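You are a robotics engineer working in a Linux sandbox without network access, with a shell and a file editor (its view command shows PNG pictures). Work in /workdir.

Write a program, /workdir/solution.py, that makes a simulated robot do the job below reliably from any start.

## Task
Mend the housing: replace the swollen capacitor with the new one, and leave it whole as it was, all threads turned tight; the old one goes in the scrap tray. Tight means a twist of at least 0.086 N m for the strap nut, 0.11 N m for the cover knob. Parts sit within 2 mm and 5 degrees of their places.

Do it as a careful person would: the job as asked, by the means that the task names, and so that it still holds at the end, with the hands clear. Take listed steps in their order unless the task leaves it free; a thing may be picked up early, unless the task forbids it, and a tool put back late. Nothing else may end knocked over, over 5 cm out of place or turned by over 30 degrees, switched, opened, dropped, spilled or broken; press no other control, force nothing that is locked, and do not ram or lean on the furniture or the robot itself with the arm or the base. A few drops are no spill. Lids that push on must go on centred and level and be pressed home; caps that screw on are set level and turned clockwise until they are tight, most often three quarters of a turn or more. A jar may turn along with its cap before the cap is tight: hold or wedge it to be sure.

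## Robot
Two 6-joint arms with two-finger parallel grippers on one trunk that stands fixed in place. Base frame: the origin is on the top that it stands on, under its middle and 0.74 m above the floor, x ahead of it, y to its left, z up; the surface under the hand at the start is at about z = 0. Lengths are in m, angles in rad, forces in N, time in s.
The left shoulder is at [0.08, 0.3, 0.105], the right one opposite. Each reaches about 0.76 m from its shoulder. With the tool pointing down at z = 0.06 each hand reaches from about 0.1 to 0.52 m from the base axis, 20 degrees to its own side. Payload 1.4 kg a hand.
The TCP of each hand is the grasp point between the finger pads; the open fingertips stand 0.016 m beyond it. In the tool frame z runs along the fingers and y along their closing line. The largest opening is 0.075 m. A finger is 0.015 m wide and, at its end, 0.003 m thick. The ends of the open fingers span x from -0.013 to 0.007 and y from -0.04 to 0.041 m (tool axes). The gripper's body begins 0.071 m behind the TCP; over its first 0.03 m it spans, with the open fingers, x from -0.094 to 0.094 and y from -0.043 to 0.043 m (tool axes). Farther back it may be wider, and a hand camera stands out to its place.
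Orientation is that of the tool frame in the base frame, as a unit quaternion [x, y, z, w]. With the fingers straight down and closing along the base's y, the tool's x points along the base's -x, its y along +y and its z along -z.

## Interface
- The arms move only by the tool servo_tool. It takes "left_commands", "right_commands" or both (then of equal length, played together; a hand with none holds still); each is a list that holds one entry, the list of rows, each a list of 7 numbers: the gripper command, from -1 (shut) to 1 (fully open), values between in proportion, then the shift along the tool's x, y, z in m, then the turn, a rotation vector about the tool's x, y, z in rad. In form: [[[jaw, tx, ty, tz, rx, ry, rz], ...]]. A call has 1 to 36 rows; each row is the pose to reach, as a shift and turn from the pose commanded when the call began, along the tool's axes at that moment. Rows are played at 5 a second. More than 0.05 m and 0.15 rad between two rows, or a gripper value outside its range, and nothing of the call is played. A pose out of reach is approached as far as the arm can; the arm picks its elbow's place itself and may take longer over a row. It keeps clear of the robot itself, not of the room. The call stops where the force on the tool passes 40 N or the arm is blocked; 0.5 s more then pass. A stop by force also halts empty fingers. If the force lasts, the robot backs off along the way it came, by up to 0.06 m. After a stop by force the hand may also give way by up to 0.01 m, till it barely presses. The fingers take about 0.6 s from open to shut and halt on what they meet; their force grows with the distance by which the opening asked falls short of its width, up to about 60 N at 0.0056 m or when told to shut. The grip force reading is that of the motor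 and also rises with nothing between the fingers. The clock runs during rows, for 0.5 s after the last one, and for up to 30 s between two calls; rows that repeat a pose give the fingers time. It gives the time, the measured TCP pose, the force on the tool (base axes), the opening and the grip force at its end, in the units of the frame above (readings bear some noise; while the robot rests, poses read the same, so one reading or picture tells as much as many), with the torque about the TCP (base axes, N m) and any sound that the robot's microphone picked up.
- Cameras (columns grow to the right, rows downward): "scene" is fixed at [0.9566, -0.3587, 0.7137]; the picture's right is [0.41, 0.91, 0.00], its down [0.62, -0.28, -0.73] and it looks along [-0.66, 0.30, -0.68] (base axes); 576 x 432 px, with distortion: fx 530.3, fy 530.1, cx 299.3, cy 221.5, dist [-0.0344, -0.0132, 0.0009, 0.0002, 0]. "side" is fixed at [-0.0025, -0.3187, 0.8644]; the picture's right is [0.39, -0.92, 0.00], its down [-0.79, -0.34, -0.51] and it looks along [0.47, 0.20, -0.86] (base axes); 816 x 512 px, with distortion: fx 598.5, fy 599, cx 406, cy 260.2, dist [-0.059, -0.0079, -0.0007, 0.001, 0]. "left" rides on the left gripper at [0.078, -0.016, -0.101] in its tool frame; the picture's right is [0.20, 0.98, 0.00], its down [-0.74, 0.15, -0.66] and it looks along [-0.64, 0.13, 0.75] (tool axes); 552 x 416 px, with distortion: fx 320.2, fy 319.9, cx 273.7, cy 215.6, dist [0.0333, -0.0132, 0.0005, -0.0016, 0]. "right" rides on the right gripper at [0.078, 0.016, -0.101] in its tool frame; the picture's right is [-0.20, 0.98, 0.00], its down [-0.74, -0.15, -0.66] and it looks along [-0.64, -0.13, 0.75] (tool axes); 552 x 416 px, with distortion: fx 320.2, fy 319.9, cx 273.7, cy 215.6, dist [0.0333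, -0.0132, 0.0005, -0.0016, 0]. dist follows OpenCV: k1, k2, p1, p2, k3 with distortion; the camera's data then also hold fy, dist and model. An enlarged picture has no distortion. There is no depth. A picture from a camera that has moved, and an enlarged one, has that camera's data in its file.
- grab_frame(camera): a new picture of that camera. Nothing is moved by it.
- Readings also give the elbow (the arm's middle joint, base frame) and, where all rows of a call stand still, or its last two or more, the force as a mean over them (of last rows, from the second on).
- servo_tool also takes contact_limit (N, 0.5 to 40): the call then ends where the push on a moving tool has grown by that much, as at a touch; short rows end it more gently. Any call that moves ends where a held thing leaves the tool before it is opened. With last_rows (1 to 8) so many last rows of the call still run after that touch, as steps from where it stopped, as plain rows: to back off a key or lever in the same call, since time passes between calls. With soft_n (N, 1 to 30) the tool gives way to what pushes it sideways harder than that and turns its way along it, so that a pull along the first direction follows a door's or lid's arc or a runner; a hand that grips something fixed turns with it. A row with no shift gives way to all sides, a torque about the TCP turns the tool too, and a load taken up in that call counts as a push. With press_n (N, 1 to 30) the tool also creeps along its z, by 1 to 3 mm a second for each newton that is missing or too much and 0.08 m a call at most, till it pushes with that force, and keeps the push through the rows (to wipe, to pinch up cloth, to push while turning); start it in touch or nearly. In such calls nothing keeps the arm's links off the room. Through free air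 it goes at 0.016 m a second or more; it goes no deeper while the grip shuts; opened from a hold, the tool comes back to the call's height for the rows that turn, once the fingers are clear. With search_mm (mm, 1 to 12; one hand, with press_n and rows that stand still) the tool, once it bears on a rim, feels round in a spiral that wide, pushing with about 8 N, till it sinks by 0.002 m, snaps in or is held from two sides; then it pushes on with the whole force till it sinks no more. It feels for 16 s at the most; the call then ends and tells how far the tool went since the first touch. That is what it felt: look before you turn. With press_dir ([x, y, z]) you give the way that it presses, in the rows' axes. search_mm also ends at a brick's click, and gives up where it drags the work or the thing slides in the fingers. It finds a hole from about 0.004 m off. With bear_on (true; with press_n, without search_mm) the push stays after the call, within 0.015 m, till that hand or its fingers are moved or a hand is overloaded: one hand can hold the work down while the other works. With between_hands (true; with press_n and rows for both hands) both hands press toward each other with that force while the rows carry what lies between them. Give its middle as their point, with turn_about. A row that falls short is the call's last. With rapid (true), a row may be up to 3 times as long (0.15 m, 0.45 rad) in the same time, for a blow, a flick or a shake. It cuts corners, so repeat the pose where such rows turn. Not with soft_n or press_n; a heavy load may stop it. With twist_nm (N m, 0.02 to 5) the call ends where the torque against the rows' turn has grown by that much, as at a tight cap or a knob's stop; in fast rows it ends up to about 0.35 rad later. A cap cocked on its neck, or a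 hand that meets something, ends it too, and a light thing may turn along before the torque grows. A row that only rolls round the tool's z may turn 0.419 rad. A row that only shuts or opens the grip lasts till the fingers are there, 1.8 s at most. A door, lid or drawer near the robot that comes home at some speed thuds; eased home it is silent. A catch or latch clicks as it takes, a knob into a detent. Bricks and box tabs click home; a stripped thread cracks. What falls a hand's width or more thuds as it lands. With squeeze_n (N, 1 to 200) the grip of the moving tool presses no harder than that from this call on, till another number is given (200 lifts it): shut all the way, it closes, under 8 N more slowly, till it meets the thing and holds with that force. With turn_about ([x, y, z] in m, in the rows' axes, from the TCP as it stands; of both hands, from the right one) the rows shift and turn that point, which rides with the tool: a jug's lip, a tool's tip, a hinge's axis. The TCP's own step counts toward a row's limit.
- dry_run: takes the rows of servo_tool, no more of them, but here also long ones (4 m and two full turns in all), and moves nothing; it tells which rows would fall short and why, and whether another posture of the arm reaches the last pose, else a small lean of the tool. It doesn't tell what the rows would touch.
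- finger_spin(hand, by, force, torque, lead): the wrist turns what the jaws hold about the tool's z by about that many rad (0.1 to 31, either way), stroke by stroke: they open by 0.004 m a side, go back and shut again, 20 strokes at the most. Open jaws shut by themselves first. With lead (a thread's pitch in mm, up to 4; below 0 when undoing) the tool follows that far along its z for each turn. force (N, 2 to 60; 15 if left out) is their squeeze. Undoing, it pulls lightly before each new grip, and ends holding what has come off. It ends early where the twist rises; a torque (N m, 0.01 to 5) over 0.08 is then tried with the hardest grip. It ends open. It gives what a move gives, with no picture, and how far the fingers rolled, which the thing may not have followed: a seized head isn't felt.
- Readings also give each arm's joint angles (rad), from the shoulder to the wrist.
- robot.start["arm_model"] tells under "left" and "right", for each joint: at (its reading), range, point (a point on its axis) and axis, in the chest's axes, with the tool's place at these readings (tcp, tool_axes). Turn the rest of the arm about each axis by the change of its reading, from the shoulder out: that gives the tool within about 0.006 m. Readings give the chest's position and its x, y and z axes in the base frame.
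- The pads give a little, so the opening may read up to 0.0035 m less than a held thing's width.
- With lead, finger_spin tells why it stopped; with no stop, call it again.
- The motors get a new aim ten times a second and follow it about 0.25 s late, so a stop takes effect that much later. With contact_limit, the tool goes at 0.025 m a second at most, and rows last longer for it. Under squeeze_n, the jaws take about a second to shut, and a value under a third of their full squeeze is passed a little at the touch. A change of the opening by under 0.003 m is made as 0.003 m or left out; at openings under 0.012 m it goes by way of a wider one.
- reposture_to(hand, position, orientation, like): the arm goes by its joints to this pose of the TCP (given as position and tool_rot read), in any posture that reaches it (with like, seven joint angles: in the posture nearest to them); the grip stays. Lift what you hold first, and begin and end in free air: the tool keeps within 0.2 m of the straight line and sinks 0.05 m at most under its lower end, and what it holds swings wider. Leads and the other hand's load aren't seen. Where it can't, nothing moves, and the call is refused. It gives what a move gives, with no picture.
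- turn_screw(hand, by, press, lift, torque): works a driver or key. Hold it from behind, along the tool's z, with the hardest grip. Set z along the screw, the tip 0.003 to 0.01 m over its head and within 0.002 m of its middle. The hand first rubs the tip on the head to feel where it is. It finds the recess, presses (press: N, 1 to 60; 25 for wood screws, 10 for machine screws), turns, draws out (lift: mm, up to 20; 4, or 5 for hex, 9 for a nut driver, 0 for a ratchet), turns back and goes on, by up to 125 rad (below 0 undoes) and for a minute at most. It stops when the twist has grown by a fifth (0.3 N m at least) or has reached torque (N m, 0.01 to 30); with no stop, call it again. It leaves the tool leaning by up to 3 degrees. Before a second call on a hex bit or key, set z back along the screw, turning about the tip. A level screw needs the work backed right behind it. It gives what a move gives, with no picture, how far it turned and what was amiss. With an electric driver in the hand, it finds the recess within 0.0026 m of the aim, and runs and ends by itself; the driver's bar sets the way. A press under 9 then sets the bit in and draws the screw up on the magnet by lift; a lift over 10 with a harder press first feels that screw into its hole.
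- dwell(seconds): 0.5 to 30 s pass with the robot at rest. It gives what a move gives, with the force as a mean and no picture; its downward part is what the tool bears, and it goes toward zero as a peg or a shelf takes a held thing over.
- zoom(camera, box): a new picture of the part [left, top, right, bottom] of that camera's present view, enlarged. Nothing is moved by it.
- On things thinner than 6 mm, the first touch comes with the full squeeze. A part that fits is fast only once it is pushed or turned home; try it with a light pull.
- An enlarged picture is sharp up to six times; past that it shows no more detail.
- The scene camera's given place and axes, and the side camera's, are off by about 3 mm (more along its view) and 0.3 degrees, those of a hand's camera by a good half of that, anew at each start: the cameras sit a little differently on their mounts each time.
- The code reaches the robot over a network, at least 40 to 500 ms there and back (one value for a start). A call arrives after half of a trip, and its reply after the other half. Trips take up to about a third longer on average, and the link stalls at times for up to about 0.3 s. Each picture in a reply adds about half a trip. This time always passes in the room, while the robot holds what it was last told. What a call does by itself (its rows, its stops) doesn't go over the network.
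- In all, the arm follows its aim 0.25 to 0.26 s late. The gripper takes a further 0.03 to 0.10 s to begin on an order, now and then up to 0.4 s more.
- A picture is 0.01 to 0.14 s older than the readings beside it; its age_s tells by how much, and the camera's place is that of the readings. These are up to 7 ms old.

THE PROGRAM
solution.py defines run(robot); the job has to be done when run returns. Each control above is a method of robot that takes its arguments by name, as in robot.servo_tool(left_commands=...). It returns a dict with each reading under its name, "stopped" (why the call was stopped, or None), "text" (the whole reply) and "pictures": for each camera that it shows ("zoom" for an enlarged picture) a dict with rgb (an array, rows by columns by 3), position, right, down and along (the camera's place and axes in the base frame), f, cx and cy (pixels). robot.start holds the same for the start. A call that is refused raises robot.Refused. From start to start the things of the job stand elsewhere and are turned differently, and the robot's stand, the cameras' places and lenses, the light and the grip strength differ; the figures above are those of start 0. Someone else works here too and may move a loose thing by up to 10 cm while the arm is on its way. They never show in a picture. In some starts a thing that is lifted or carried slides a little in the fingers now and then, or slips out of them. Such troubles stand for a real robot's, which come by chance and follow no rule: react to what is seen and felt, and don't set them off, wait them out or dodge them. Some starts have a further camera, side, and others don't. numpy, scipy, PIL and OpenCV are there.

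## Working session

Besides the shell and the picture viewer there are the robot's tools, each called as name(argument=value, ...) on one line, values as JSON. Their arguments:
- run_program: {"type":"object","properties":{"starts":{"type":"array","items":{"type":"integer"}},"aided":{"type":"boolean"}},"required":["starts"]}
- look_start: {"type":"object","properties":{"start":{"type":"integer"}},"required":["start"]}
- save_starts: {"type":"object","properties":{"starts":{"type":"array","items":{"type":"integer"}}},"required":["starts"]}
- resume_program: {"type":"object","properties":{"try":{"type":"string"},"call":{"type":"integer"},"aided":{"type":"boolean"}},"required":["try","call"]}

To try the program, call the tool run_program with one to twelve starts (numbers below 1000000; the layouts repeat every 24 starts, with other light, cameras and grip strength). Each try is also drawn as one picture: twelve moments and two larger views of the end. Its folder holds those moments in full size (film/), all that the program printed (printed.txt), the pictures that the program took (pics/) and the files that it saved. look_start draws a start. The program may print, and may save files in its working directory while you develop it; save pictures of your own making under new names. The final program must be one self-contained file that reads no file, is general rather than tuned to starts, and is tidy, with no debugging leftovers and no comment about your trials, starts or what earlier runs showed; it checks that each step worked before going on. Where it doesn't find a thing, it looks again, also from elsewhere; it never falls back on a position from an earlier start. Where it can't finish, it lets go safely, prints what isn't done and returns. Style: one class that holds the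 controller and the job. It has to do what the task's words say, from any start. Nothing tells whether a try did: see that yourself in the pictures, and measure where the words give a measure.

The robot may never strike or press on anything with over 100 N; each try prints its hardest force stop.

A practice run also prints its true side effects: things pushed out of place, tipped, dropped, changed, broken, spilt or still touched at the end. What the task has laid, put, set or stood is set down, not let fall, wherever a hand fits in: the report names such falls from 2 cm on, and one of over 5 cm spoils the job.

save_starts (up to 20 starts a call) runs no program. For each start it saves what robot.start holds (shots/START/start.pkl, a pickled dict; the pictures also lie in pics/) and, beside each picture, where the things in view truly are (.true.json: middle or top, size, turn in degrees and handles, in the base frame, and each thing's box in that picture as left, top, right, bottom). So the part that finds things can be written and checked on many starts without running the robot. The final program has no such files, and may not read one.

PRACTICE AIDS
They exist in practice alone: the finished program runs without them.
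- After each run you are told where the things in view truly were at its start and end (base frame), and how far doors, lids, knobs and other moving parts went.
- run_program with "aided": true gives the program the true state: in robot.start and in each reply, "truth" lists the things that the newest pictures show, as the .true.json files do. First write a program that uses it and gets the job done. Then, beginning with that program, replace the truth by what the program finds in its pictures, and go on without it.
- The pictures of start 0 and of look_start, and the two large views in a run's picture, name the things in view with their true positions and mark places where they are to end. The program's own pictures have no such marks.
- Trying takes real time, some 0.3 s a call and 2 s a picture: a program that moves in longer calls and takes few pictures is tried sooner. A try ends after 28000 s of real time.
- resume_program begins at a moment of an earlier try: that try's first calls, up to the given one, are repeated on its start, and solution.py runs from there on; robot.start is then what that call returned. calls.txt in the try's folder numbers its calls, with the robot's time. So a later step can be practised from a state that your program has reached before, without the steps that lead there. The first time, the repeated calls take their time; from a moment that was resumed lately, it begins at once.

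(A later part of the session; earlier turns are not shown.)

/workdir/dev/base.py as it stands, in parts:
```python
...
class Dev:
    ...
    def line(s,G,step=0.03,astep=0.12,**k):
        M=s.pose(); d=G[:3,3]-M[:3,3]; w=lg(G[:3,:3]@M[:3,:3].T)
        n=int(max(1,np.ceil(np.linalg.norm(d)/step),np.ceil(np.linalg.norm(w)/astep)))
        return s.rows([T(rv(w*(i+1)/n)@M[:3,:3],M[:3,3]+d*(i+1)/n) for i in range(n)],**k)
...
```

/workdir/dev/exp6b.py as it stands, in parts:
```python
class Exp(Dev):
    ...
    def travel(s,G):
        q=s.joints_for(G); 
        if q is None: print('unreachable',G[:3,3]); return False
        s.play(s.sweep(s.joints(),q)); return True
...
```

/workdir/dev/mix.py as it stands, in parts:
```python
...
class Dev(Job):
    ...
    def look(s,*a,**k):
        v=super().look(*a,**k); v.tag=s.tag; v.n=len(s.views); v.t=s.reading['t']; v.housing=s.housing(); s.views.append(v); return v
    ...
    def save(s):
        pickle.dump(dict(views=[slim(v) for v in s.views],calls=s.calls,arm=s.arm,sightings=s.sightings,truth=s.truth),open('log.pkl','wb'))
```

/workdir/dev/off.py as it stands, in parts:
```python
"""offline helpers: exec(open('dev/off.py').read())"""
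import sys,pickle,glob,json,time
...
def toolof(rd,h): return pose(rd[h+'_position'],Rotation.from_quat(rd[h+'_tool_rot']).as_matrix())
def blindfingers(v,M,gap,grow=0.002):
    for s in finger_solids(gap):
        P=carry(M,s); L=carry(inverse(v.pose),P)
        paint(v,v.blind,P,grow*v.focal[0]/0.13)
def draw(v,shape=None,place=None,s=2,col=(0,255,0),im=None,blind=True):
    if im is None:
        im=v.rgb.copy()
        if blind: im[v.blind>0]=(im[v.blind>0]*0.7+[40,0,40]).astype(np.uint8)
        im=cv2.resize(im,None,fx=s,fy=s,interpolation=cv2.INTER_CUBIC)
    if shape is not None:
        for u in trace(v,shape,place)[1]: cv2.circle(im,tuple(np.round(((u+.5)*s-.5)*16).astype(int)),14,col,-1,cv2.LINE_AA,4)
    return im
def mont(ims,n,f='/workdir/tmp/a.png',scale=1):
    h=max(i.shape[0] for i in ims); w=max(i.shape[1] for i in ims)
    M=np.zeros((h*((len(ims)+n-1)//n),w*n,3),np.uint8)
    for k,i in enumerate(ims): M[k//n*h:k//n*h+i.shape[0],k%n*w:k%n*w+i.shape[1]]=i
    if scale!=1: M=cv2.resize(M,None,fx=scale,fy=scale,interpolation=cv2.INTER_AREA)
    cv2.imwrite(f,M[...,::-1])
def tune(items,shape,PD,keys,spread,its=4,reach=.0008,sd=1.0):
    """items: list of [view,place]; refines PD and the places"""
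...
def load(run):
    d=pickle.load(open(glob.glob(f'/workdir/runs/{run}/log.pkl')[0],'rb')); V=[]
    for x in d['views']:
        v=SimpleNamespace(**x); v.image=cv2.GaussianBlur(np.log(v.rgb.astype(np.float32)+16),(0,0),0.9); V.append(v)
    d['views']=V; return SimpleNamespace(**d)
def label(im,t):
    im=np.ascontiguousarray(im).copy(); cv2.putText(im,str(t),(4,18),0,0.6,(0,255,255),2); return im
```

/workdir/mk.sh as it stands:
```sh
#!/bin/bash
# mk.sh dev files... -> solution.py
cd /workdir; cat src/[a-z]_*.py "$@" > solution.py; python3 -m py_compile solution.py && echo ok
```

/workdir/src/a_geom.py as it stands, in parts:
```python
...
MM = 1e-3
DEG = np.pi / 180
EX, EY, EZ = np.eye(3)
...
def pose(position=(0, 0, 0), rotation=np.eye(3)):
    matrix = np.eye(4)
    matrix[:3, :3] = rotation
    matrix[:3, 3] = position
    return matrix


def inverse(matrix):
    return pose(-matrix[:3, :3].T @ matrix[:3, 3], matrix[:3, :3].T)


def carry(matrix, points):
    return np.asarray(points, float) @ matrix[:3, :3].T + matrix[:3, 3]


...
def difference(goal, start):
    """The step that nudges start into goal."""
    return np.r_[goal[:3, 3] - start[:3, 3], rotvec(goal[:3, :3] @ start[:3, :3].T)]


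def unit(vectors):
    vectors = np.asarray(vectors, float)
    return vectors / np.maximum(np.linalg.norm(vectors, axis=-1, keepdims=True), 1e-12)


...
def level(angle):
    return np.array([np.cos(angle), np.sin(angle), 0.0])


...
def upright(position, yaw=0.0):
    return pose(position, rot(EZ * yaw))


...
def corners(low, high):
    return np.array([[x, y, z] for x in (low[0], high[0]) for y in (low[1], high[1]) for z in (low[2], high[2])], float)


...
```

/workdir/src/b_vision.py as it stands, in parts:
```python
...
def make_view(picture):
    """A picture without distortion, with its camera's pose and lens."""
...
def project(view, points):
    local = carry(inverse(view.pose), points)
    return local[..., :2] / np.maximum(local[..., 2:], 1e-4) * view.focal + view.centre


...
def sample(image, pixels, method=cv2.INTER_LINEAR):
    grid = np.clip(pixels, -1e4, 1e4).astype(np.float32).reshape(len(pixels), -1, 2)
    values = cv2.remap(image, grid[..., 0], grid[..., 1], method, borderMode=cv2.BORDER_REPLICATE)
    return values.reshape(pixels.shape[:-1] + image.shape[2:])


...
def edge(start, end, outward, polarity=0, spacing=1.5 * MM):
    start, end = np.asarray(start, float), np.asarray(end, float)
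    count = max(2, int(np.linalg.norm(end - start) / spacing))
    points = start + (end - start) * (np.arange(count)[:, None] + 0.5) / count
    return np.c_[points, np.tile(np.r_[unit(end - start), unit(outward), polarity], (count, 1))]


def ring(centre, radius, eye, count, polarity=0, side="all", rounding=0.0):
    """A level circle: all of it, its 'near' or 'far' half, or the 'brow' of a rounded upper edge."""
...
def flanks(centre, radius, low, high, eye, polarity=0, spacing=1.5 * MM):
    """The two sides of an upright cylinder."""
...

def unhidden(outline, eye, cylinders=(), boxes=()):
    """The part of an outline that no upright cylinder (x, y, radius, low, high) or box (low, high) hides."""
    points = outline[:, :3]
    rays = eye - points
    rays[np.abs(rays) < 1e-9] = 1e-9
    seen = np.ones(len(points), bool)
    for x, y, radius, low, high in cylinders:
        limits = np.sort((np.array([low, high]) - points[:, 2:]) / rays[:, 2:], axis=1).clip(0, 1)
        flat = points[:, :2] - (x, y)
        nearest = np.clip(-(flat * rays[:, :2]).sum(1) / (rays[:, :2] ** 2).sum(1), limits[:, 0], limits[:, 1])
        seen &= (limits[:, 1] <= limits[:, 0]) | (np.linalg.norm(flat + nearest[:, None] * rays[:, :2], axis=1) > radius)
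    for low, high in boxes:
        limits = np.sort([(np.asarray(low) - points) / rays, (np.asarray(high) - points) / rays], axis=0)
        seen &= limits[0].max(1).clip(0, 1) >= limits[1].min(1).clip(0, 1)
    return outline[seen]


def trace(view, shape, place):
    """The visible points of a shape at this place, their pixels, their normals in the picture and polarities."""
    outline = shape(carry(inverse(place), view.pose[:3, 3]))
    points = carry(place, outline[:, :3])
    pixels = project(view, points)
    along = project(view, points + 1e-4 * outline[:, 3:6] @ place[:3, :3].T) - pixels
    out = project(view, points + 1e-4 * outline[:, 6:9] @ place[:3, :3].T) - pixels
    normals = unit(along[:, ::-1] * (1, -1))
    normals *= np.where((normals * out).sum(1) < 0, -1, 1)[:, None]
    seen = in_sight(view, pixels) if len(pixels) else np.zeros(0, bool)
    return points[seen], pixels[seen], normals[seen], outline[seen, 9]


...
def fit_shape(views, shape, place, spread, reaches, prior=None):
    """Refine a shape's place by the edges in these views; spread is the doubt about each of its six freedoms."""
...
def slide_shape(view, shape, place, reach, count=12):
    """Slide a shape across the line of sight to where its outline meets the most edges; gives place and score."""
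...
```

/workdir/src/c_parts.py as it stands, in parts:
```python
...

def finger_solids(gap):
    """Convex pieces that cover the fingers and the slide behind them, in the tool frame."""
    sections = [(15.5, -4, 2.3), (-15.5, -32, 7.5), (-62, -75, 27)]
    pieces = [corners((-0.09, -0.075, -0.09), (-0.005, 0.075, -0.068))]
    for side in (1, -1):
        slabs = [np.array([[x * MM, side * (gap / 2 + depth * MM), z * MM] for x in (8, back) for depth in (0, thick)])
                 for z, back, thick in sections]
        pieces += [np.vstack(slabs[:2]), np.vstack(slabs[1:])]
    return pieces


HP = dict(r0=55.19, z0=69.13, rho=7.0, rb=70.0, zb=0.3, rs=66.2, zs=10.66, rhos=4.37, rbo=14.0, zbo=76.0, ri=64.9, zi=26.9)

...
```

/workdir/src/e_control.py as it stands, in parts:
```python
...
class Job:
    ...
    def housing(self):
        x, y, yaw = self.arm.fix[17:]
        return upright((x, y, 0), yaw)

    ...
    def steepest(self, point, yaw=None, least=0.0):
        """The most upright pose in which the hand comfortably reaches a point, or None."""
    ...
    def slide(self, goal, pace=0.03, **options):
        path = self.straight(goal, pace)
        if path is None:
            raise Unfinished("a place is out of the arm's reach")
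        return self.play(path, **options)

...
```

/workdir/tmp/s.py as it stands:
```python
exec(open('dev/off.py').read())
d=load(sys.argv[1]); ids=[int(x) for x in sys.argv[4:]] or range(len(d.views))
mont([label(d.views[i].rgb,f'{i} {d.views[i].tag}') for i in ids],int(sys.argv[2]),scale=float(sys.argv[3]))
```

View /workdir/tmp/a.png

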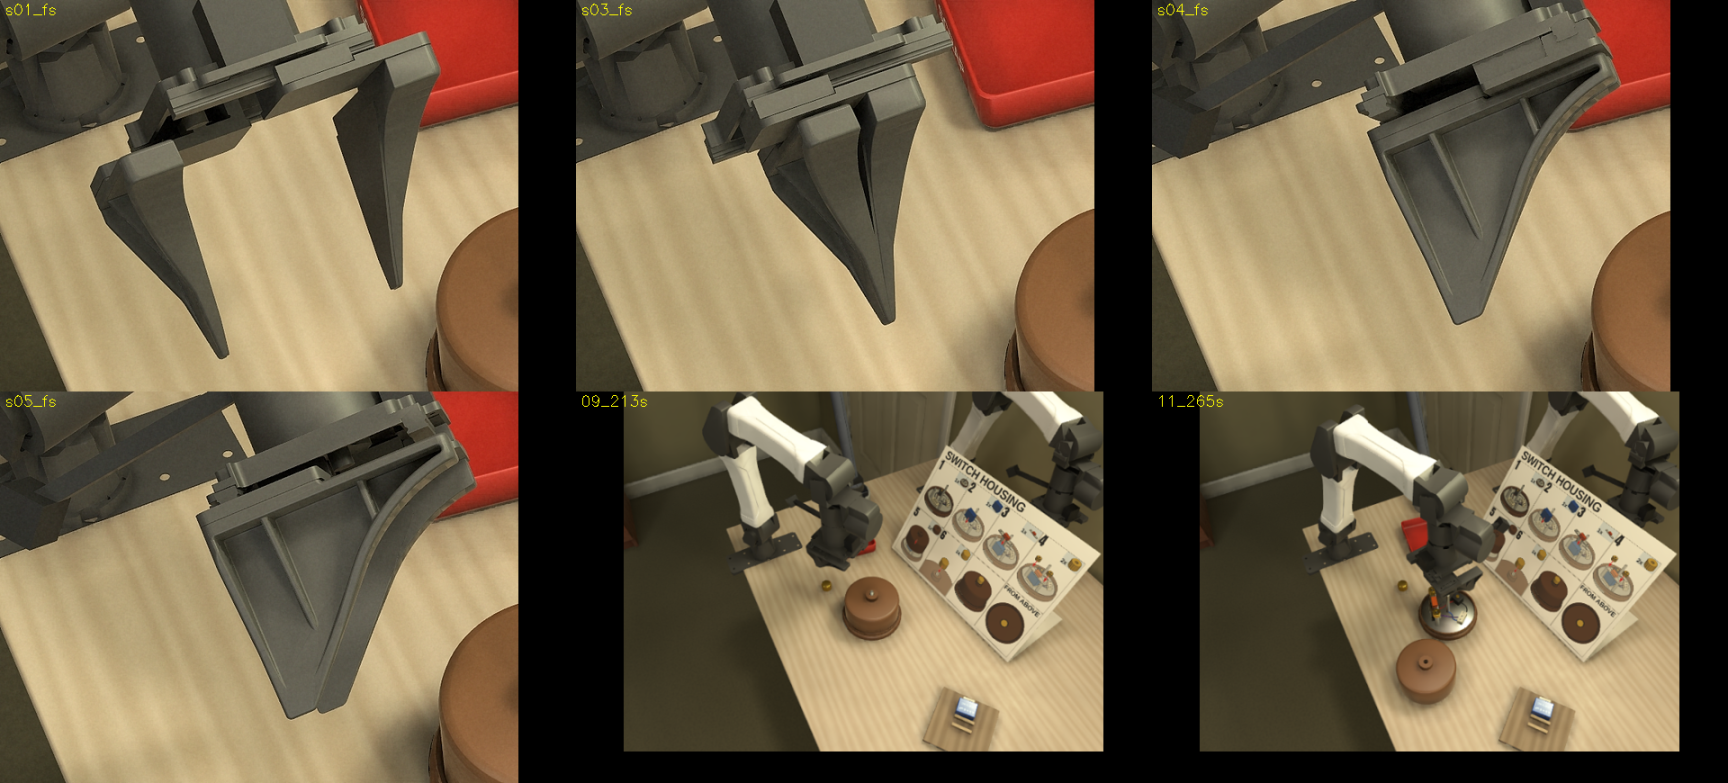

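```bash
cd /workdir && cat > tmp/g1.py <<'E'
exec(open('dev/off.py').read())
L=pickle.load(open('runs/006_start16/log.pkl','rb'))['log']
ims=[]
for i,pts in ((4,None),(1,None)):
    l=L[i]; v=make_view(l['pic']); M=toolof(l['rd'],'right'); eye=carry(inverse(M),v.pose[:3,3]); print(eye)
    im=cv2.resize(v.rgb,None,fx=1.6,fy=1.6)
    def P(p): return tuple((project(v,carry(M,np.array(p)*1e-3))*1.6).astype(int))
    if i==4:
        for x in range(-100,101,20): cv2.line(im,P((x,0,20)),P((x,0,-120)),(0,255,0) if x else (255,0,0),1); cv2.putText(im,str(x),P((x,0,20)),0,.5,(0,0,255),1)
        for z in range(-120,21,20): cv2.line(im,P((-100,0,z)),P((100,0,z)),(0,255,0) if z else (255,0,0),1)
    else:
        for y in range(-80,81,20): cv2.line(im,P((-88,y,-40)),P((-88,y,-120)),(0,255,0) if y else (255,0,0),1); cv2.putText(im,str(y),P((-88,y,-40)),0,.5,(0,0,255),1)
        for z in range(-120,-39,20): cv2.line(im,P((-88,-80,z)),P((-88,80,z)),(0,255,0),1)
        for y in(-37.5,37.5): cv2.circle(im,P((2,y,15.5)),4,(255,0,0),1)
    ims.append(im)
mont(ims,2)
E
python3 tmp/g1.py
```

```text
[-0.18 -0.74  0.04]
[-0.75 -0.11  0.03]
```

View /workdir/tmp/a.png

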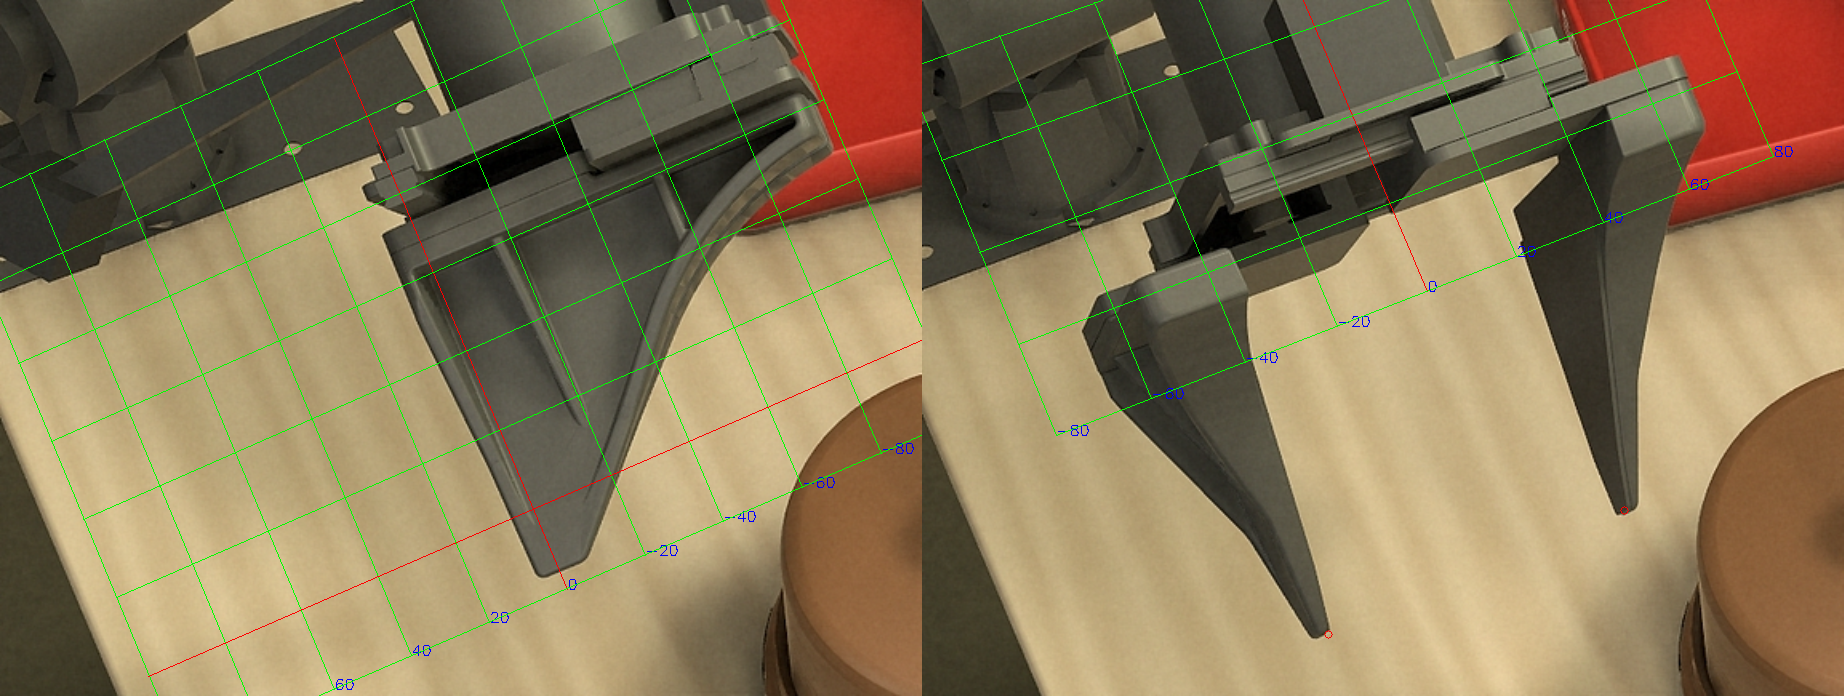

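```bash
cd /workdir && python3 - <<'E'
s=open('src/c_parts.py').read()
a=s.index("def finger_solids"); b=s.index("HP = dict")
s=s[:a]+'''FINGER = [(15.9, -6, 2.5), (-15.5, -32, 8), (-38, -55, 17), (-49, -96, 22), (-66, -96, 22)]  # z, back edge and thickness in mm


def finger_solids(gap):
    """Convex pieces that cover the fingers and the slide behind them, in the tool frame."""
    pieces = [corners((-0.096, -0.06, -0.09), (-0.003, 0.06, -0.066))]
    for side in (1, -1):
        slabs = [np.array([[x * MM, side * (gap / 2 + depth * MM), z * MM] for x in (7, back) for depth in (0, thick)])
                 for z, back, thick in FINGER]
        pieces += [np.vstack(pair) for pair in zip(slabs, slabs[1:])]
    return pieces


'''+s[b:]
open('src/c_parts.py','w').write(s)
E
cat > dev/exp9.py <<'E'
def run(robot):
    s=Exp(robot,'015_start16/open')
    try:
        az=s.az; H=s.housing()[:3,3]; F=upright(H,-17*DEG); s.tag='in'
        for dy in (0,.7,1.3,1.9,-.7,-1.3,-1.9):
            G=s.steepest(H+[0,0,.135]-.025*level(az+dy),az+dy)
            if G is None: continue
            s.travel(G); s.slide(G); s.tag='all'; s.look(H+[0,0,.04],.085)
            for t,p in (('nutA',(-.0315,-.031,.06)),('nutB',(.0315,-.031,.06)),('mid',(0,-.031,.05)),('post',(0,0,.085))):
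                s.tag=t; s.look(carry(F,p),.024)
    finally: s.save()
E
./mk.sh dev/mix.py dev/exp6b.py dev/exp9.py
```

```text
ok
```

resume_program(try="015_start16", call=124, aided=true)

```text
start 16: the program ran to its end; ended at 254 s after 49 calls; force stops 0; side effects: none; picture: runs/016_start16/film.png
truly, at the start (base frame, m): brown switch housing middle [0.376, -0.137, 0.049], turned -17.0 degrees; housing cover middle [0.376, -0.137, 0.052], turned -17.0 degrees; new capacitor middle [0.67, -0.077, 0.021], turned 40.0 degrees; cover knob middle [0.376, -0.137, 0.097], turned -17.0 degrees; scrap top [0.13, -0.075, 0.004], turned -9.0 degrees; switch housing leaflet middle [0.406, 0.135, 0.133], turned 8.0 degrees; scrap tray middle [0.13, -0.075, 0.015], turned -9.0 degrees; spares board middle [0.692, -0.102, 0.01], turned 36.0 degrees
truly, at the end (base frame, m): brown switch housing middle [0.376, -0.137, 0.049], turned -17.0 degrees; capacitor strap middle [0.367, -0.167, 0.062], turned -17.0 degrees; housing cover middle [0.494, -0.249, 0.036], turned -32.0 degrees; new capacitor middle [0.67, -0.077, 0.021], turned 40.0 degrees; strap nut middle [0.337, -0.157, 0.064], turned -17.0 degrees; strap nut middle [0.397, -0.176, 0.064], turned -17.0 degrees; cover knob middle [0.251, -0.199, 0.009], turned -63.0 degrees; swollen capacitor middle [0.367, -0.167, 0.037], turned -17.0 degrees; scrap top [0.13, -0.075, 0.004], turned -9.0 degrees; switch housing leaflet middle [0.406, 0.135, 0.133], turned 8.0 degrees; scrap tray middle [0.13, -0.075, 0.015], turned -9.0 degrees; spares board middle [0.692, -0.102, 0.01], turned 36.0 degrees
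```

```bash
cd /workdir && python3 tmp/s.py 016_start16 4 0.8 1 2 3 4 6 7 8 9 11 17 28 31
```

```text
(no output)
```

View /workdir/tmp/a.png

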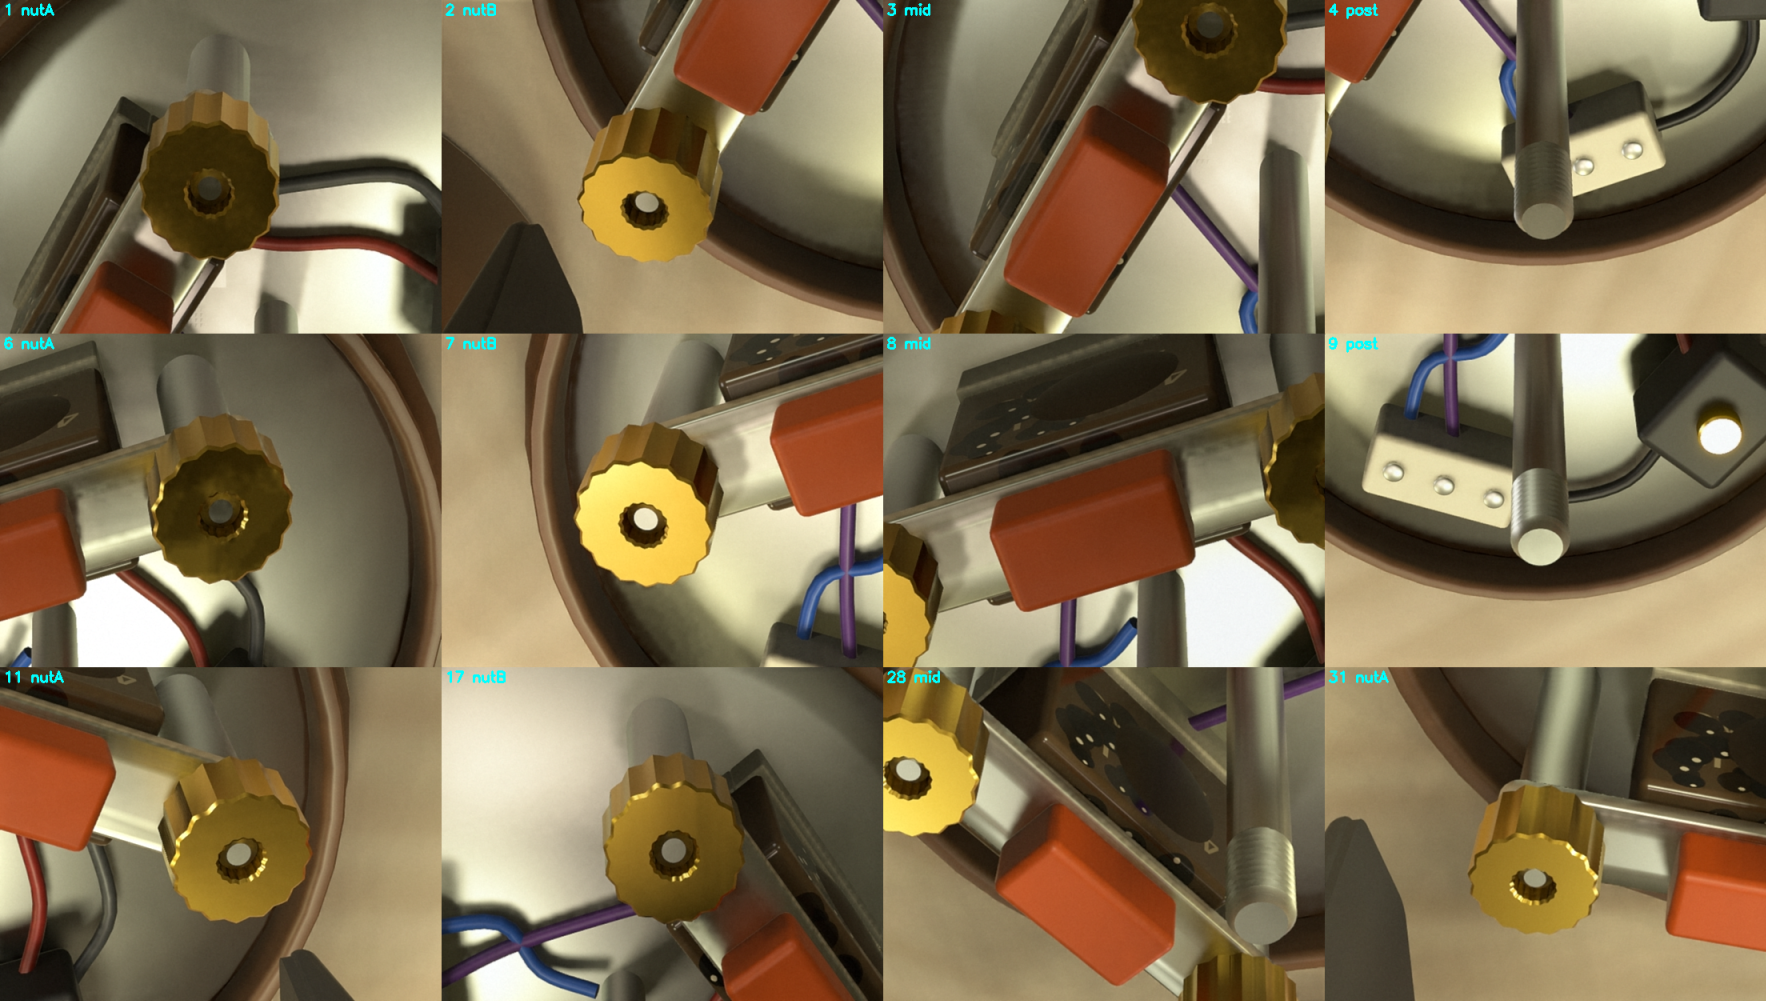

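```bash
cd /workdir && cat > tmp/i1.py <<'E'
exec(open('dev/off.py').read())
d=load('016_start16'); V=[v for v in d.views if v.tag=='all']; H=upright(V[0].housing[:3,3],-17*DEG)
def sh(eye):
    o=np.vstack([ring(EZ*.0003,.07,eye,150,1,'near'),ring(EZ*.01066,.0662,eye,150,1,'brow',.00437),ring([0,0,.097],.0028,eye,16),
      ring([-.0315,-.031,.07],.0087,eye,32,0,'far'),ring([.0315,-.031,.07],.0087,eye,32,0,'far')])
    return unhidden(o,eye,[(0,0,.064,0,.026)])
P=[]
for v in V:
    p,_=slide_shape(v,sh,H,.006); f=fit_shape([v],sh,p,np.r_[[.005]*3,.02,.02,.05],np.array([3,2,1,1])*MM,H); P.append(f.place); print(f.support,difference(f.place,H)*1000)
def rect(v,p,z,R=.075,n=600):
    g=np.linspace(-R,R,n); X,Y=np.meshgrid(g,-g); im=sample(v.rgb,project(v,carry(p,np.stack([X,Y,0*X+z],-1))))
    im=np.ascontiguousarray(im)
    for k in range(-60,61,20):
        u=int((k*1e-3+R)/2/R*n); cv2.line(im,(u,0),(u,n),(0,255,0),1); cv2.line(im,(0,u),(n,u),(0,255,0),1)
    return im
mont([label(rect(V[i],P[i],z),f'{i} z={z}') for z in (.024,.032) for i in (0,3,6)],3)
pickle.dump(P,open('tmp/P16.pkl','wb'))
E
python3 tmp/i1.py
```

```text
0.7572199977626904 [-0.42 -0.29  0.36  3.99  2.69  1.23]
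0.8373396169072966 [-0.39  0.09 -0.38  5.99 -3.48  5.82]
0.8207547169811321 [-1.32  0.82 -0.4   1.15 -4.59  2.56]
0.7503885762857949 [-1.86 -0.02  0.82  2.97 -8.    9.39]
0.849517254831475 [-0.74 -1.1   0.28  9.1   0.26  0.13]
0.873160437332742 [-1.12 -1.65  0.45  9.49  0.29  2.25]
0.8878504672897196 [-2.05 -1.27  0.27 11.8  -1.53 -0.46]
```

View /workdir/tmp/a.png

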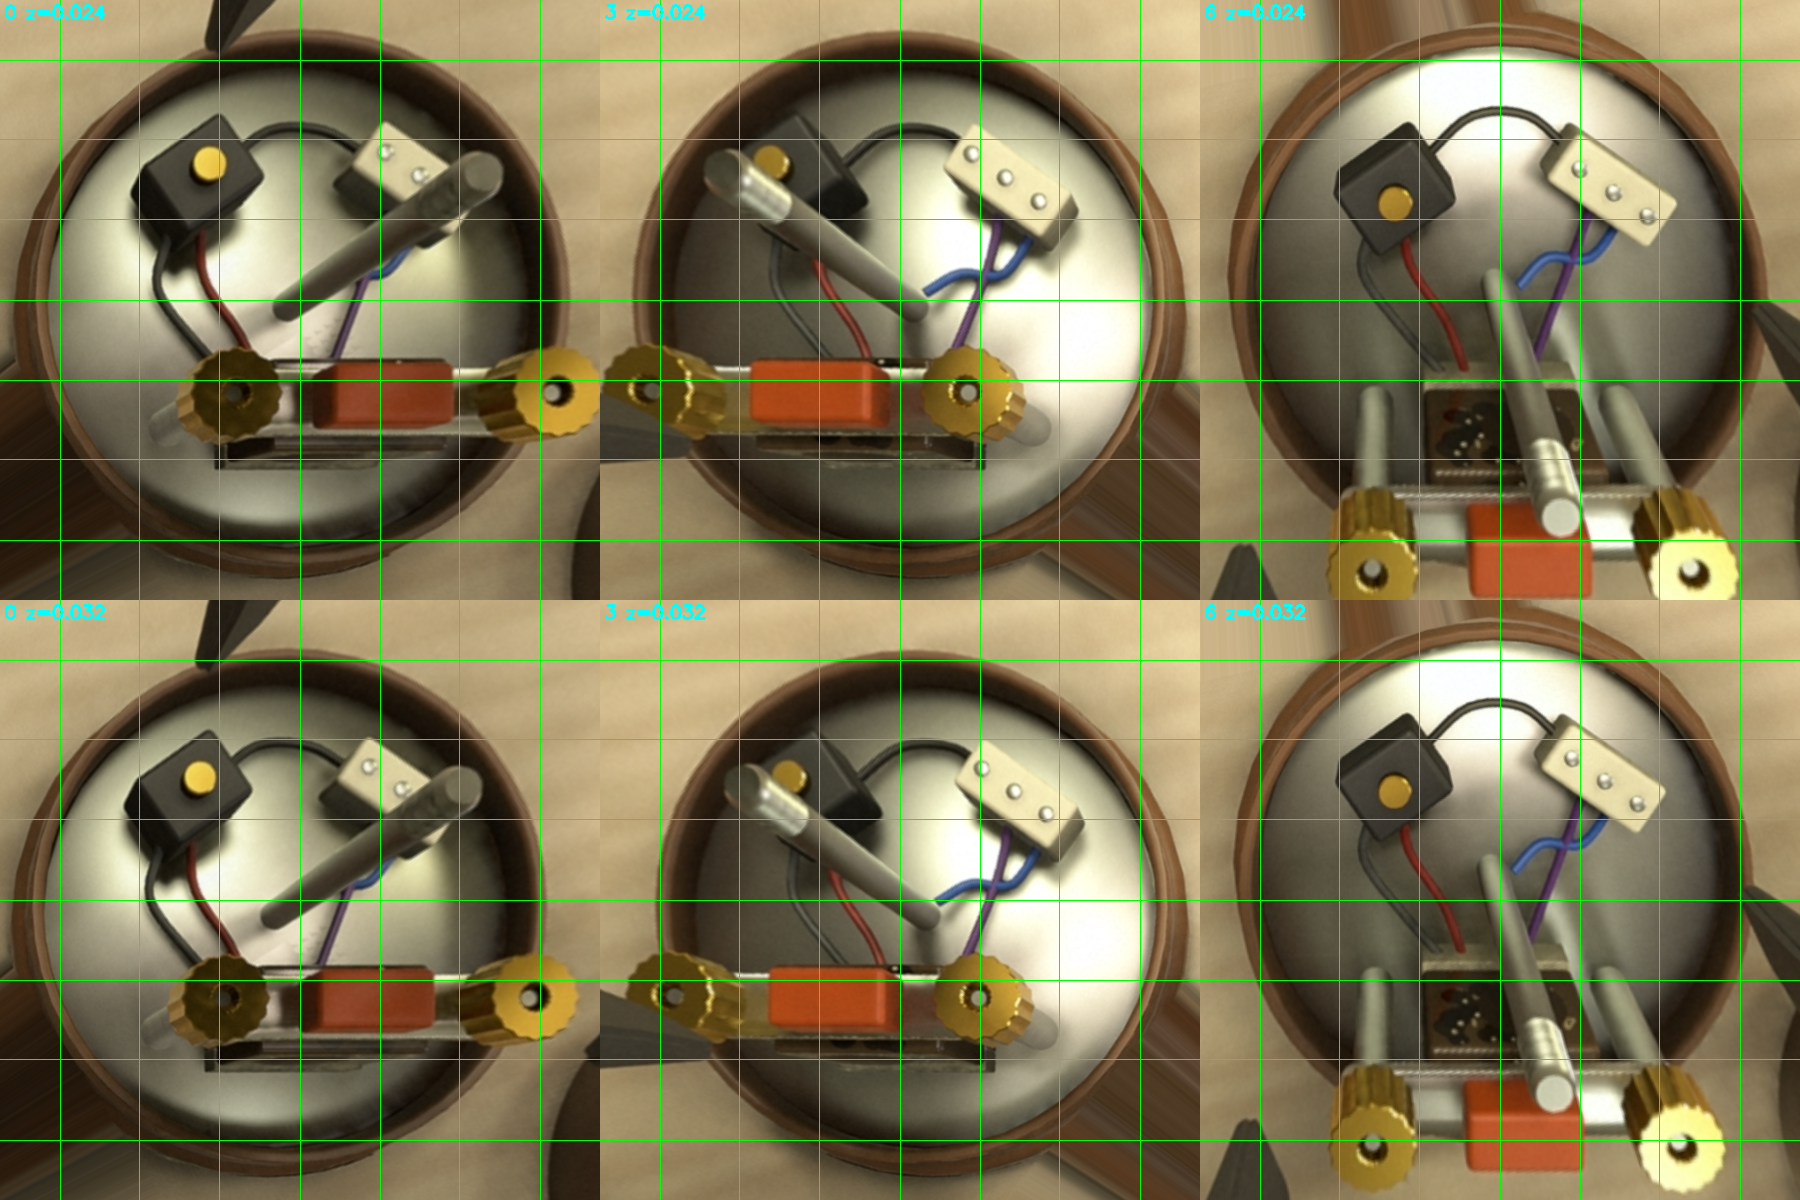

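```bash
cd /workdir && python3 - <<'E'
s=open('src/b_vision.py').read()
a=s.index("def unhidden"); b=s.index("def trace")
s=s[:a]+'''def block(place, size, eye, polarity=0, rounding=0.0, creases=False, spacing=1.5 * MM):
    """The contour of a box with rounded edges, centred at place; with creases, also the edges between seen faces."""
    half, local = np.asarray(size) / 2, carry(inverse(place), eye)
    parts = [np.zeros((0, 10))]
    for along in range(3):
        for signs in ((1, 1), (1, -1), (-1, 1), (-1, -1)):
            faces = np.delete(np.eye(3), along, 0) * np.array(signs)[:, None]
            middle, reach = faces.sum(0) * (half - rounding), np.eye(3)[along] * (half[along] - rounding - 0.5 * MM)
            seen = faces @ (local - middle) > 0
            if seen.sum() == 1:
                out = unit(np.cross(reach, local - middle))
                out *= np.sign(out @ faces.sum(0))
                parts.append(edge(middle + rounding * out - reach, middle + rounding * out + reach, out, polarity, spacing))
            elif seen.all() and creases:
                out = unit(faces.sum(0))
                parts.append(edge(middle + rounding * out - reach, middle + rounding * out + reach, faces[0] - faces[1], 0, spacing))
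    return placed(place, np.vstack(parts))


def placed(place, outline):
    return np.c_[carry(place, outline[:, :3]), outline[:, 3:6] @ place[:3, :3].T, outline[:, 6:9] @ place[:3, :3].T, outline[:, 9]]


def unhidden(outline, eye, cylinders=(), boxes=()):
    """The part of an outline that no upright cylinder (x, y, radius, low, high) or box (place, size) hides."""
    points = outline[:, :3]
    rays = eye - points + 1e-9
    seen = np.ones(len(points), bool)
    for x, y, radius, low, high in cylinders:
        limits = np.sort((np.array([low, high]) - points[:, 2:]) / rays[:, 2:], axis=1).clip(0, 1)
        flat = points[:, :2] - (x, y)
        nearest = np.clip(-(flat * rays[:, :2]).sum(1) / (rays[:, :2] ** 2).sum(1), limits[:, 0], limits[:, 1])
        seen &= (limits[:, 1] <= limits[:, 0]) | (np.linalg.norm(flat + nearest[:, None] * rays[:, :2], axis=1) > radius)
    for place, size in boxes:
        local, turned = carry(inverse(place), points), rays @ place[:3, :3]
        limits = np.sort([(sign * np.asarray(size) / 2 - local) / turned for sign in (-1, 1)], axis=0)
        seen &= limits[0].max(1).clip(0, 1) >= limits[1].min(1).clip(0, 1)
    return outline[seen]


'''+s[b:]
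open('src/b_vision.py','w').write(s)
E
cat > tmp/i2.py <<'E'
exec(open('dev/off.py').read())
OP=dict(rb=70,zb=.3,rs=66.2,zs=10.66,ro=65.5,zo=26,rho=1.0,ri=63.2,zi=27,rf=63,zf=16,rp=3.5,rt=2.8,zt=97,rth=4.0,sx=31.5,sy=-31,rpil=4.5,
 wx=-27,wy=28,wa=38,wl=22,ww=20,wz=33,bz=37,br=4,tx=27.5,ty=28.5,ta=-35,tl=30,tw=12,tz=28,rn=8.7,zn=70,rh=3.0,kl=24,kw=13,kz=69)
def sh(eye):
    P={k:v*MM for k,v in OP.items()}; O=np.zeros(3)
    sw=(upright((P['wx'],P['wy'],(P['wz']+.016)/2),OP['wa']*DEG),(P['wl'],P['ww'],P['wz']-.016))
    te=(upright((P['tx'],P['ty'],(P['tz']+.016)/2),OP['ta']*DEG),(P['tl'],P['tw'],P['tz']-.016))
    red=(upright((0,P['sy'],(P['kz']+.058)/2)),(P['kl'],P['kw'],P['kz']-.058))
    studs=[np.array([k*P['sx'],P['sy'],0]) for k in(1,-1)]
    post=(0,0,.0046,.016,.0975); pil=[(k*.0315,-.031,.0052,.016,.055) for k in(1,-1)]; nuts=[(k*.0315,-.031,.0098,.057,.071) for k in(1,-1)]
    cap=(upright((0,-.031,.036)),(.045,.026,.04)); strap=(upright((0,-.031,.0565)),(.076,.015,.004)); red0=(upright((0,-.031,.064)),(.026,.015,.012))
    sw0=(upright((-.027,.028,.026),38*DEG),(.024,.022,.022)); te0=(upright((.0275,.0285,.022),-35*DEG),(.032,.014,.014))
    outer=unhidden(np.vstack([ring(EZ*P['zb'],P['rb'],eye,150,1,'near'),ring(EZ*P['zs'],P['rs'],eye,150,1,'brow',.00437)]),eye,[(0,0,.0655,.02,.027)])
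    rim=np.vstack([outer,ring(EZ*P['zo'],P['ro'],eye,150,1,'brow',P['rho']),ring(EZ*P['zi'],P['ri'],eye,120,-1,'near'),ring(EZ*P['zf'],P['rf'],eye,120,-1,'far')])
    far=lambda o:o[o[:,2]>.017]
    parts=[unhidden(rim,eye,[post]+pil+nuts,[cap,strap,red0,sw0,te0]),
      unhidden(np.vstack([flanks(O,P['rp'],.025,.082,eye,0,2*MM),flanks(O,P['rth'],.087,.094,eye,0,MM),ring(EZ*P['zt'],P['rt'],eye,16)]),eye,pil+nuts,[cap,strap,red0]),
      unhidden(np.vstack([flanks(c,P['rpil'],.025,.054,eye,0,2*MM) for c in studs]),eye,[post]+nuts,[cap,strap,red0]),
      unhidden(np.vstack([far(block(*sw,eye,1,.001)),ring([P['wx'],P['wy'],P['bz']],P['br'],eye,16,-1,'far'),far(block(*te,eye,0,.0007,True))]),eye,[post]+pil+nuts,[cap,strap,red0]),
      unhidden(np.vstack([ring(c+EZ*P['zn'],P['rn'],eye,32,0,'far') for c in studs]+[ring(c+EZ*P['zn'],P['rh'],eye,16,0,'near') for c in studs]),eye,[post]),
      unhidden(block(*red,eye,0,.001),eye,[post]+nuts)]
    return np.vstack(parts)
I=[]
for run in('016_start16','015_start16'):
    d=load(run)
    for v in d.views:
        if v.tag in('all','in'):
            v.blind[:]=0; blindfingers(v,v.tool,v.gap); H=upright(v.housing[:3,3],-17*DEG)
            p,_=slide_shape(v,sh,H,.006); f=fit_shape([v],sh,p,np.r_[[.005]*3,.02,.02,.05],np.array([3,2,1,1])*MM,H); I.append([v,f.place])
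K=[k for k in OP if k not in('rb','zb','zt','rho')]
tune(I,sh,OP,K,np.r_[[.01]*3,.04,.04,.04],its=3,reach=.002,sd=2)
tune(I,sh,OP,K,np.r_[[.01]*3,.04,.04,.04],its=3,reach=.0008,sd=1)
mont([draw(I[k][0],sh,I[k][1],1.6) for k in (0,2,4,6)],2)
E
python3 tmp/i2.py | tail -n 3
```

```text
Traceback (most recent call last):
  File "/workdir/tmp/i2.py", line 31, in <module>
    tune(I,sh,OP,K,np.r_[[.01]*3,.04,.04,.04],its=3,reach=.002,sd=2)
    ~~~~^^^^^^^^^^^^^^^^^^^^^^^^^^^^^^^^^^^^^^^^^^^^^^^^^^^^^^^^^^^^
  File "<string>", line 44, in tune
ValueError: need at least one array to concatenate
```

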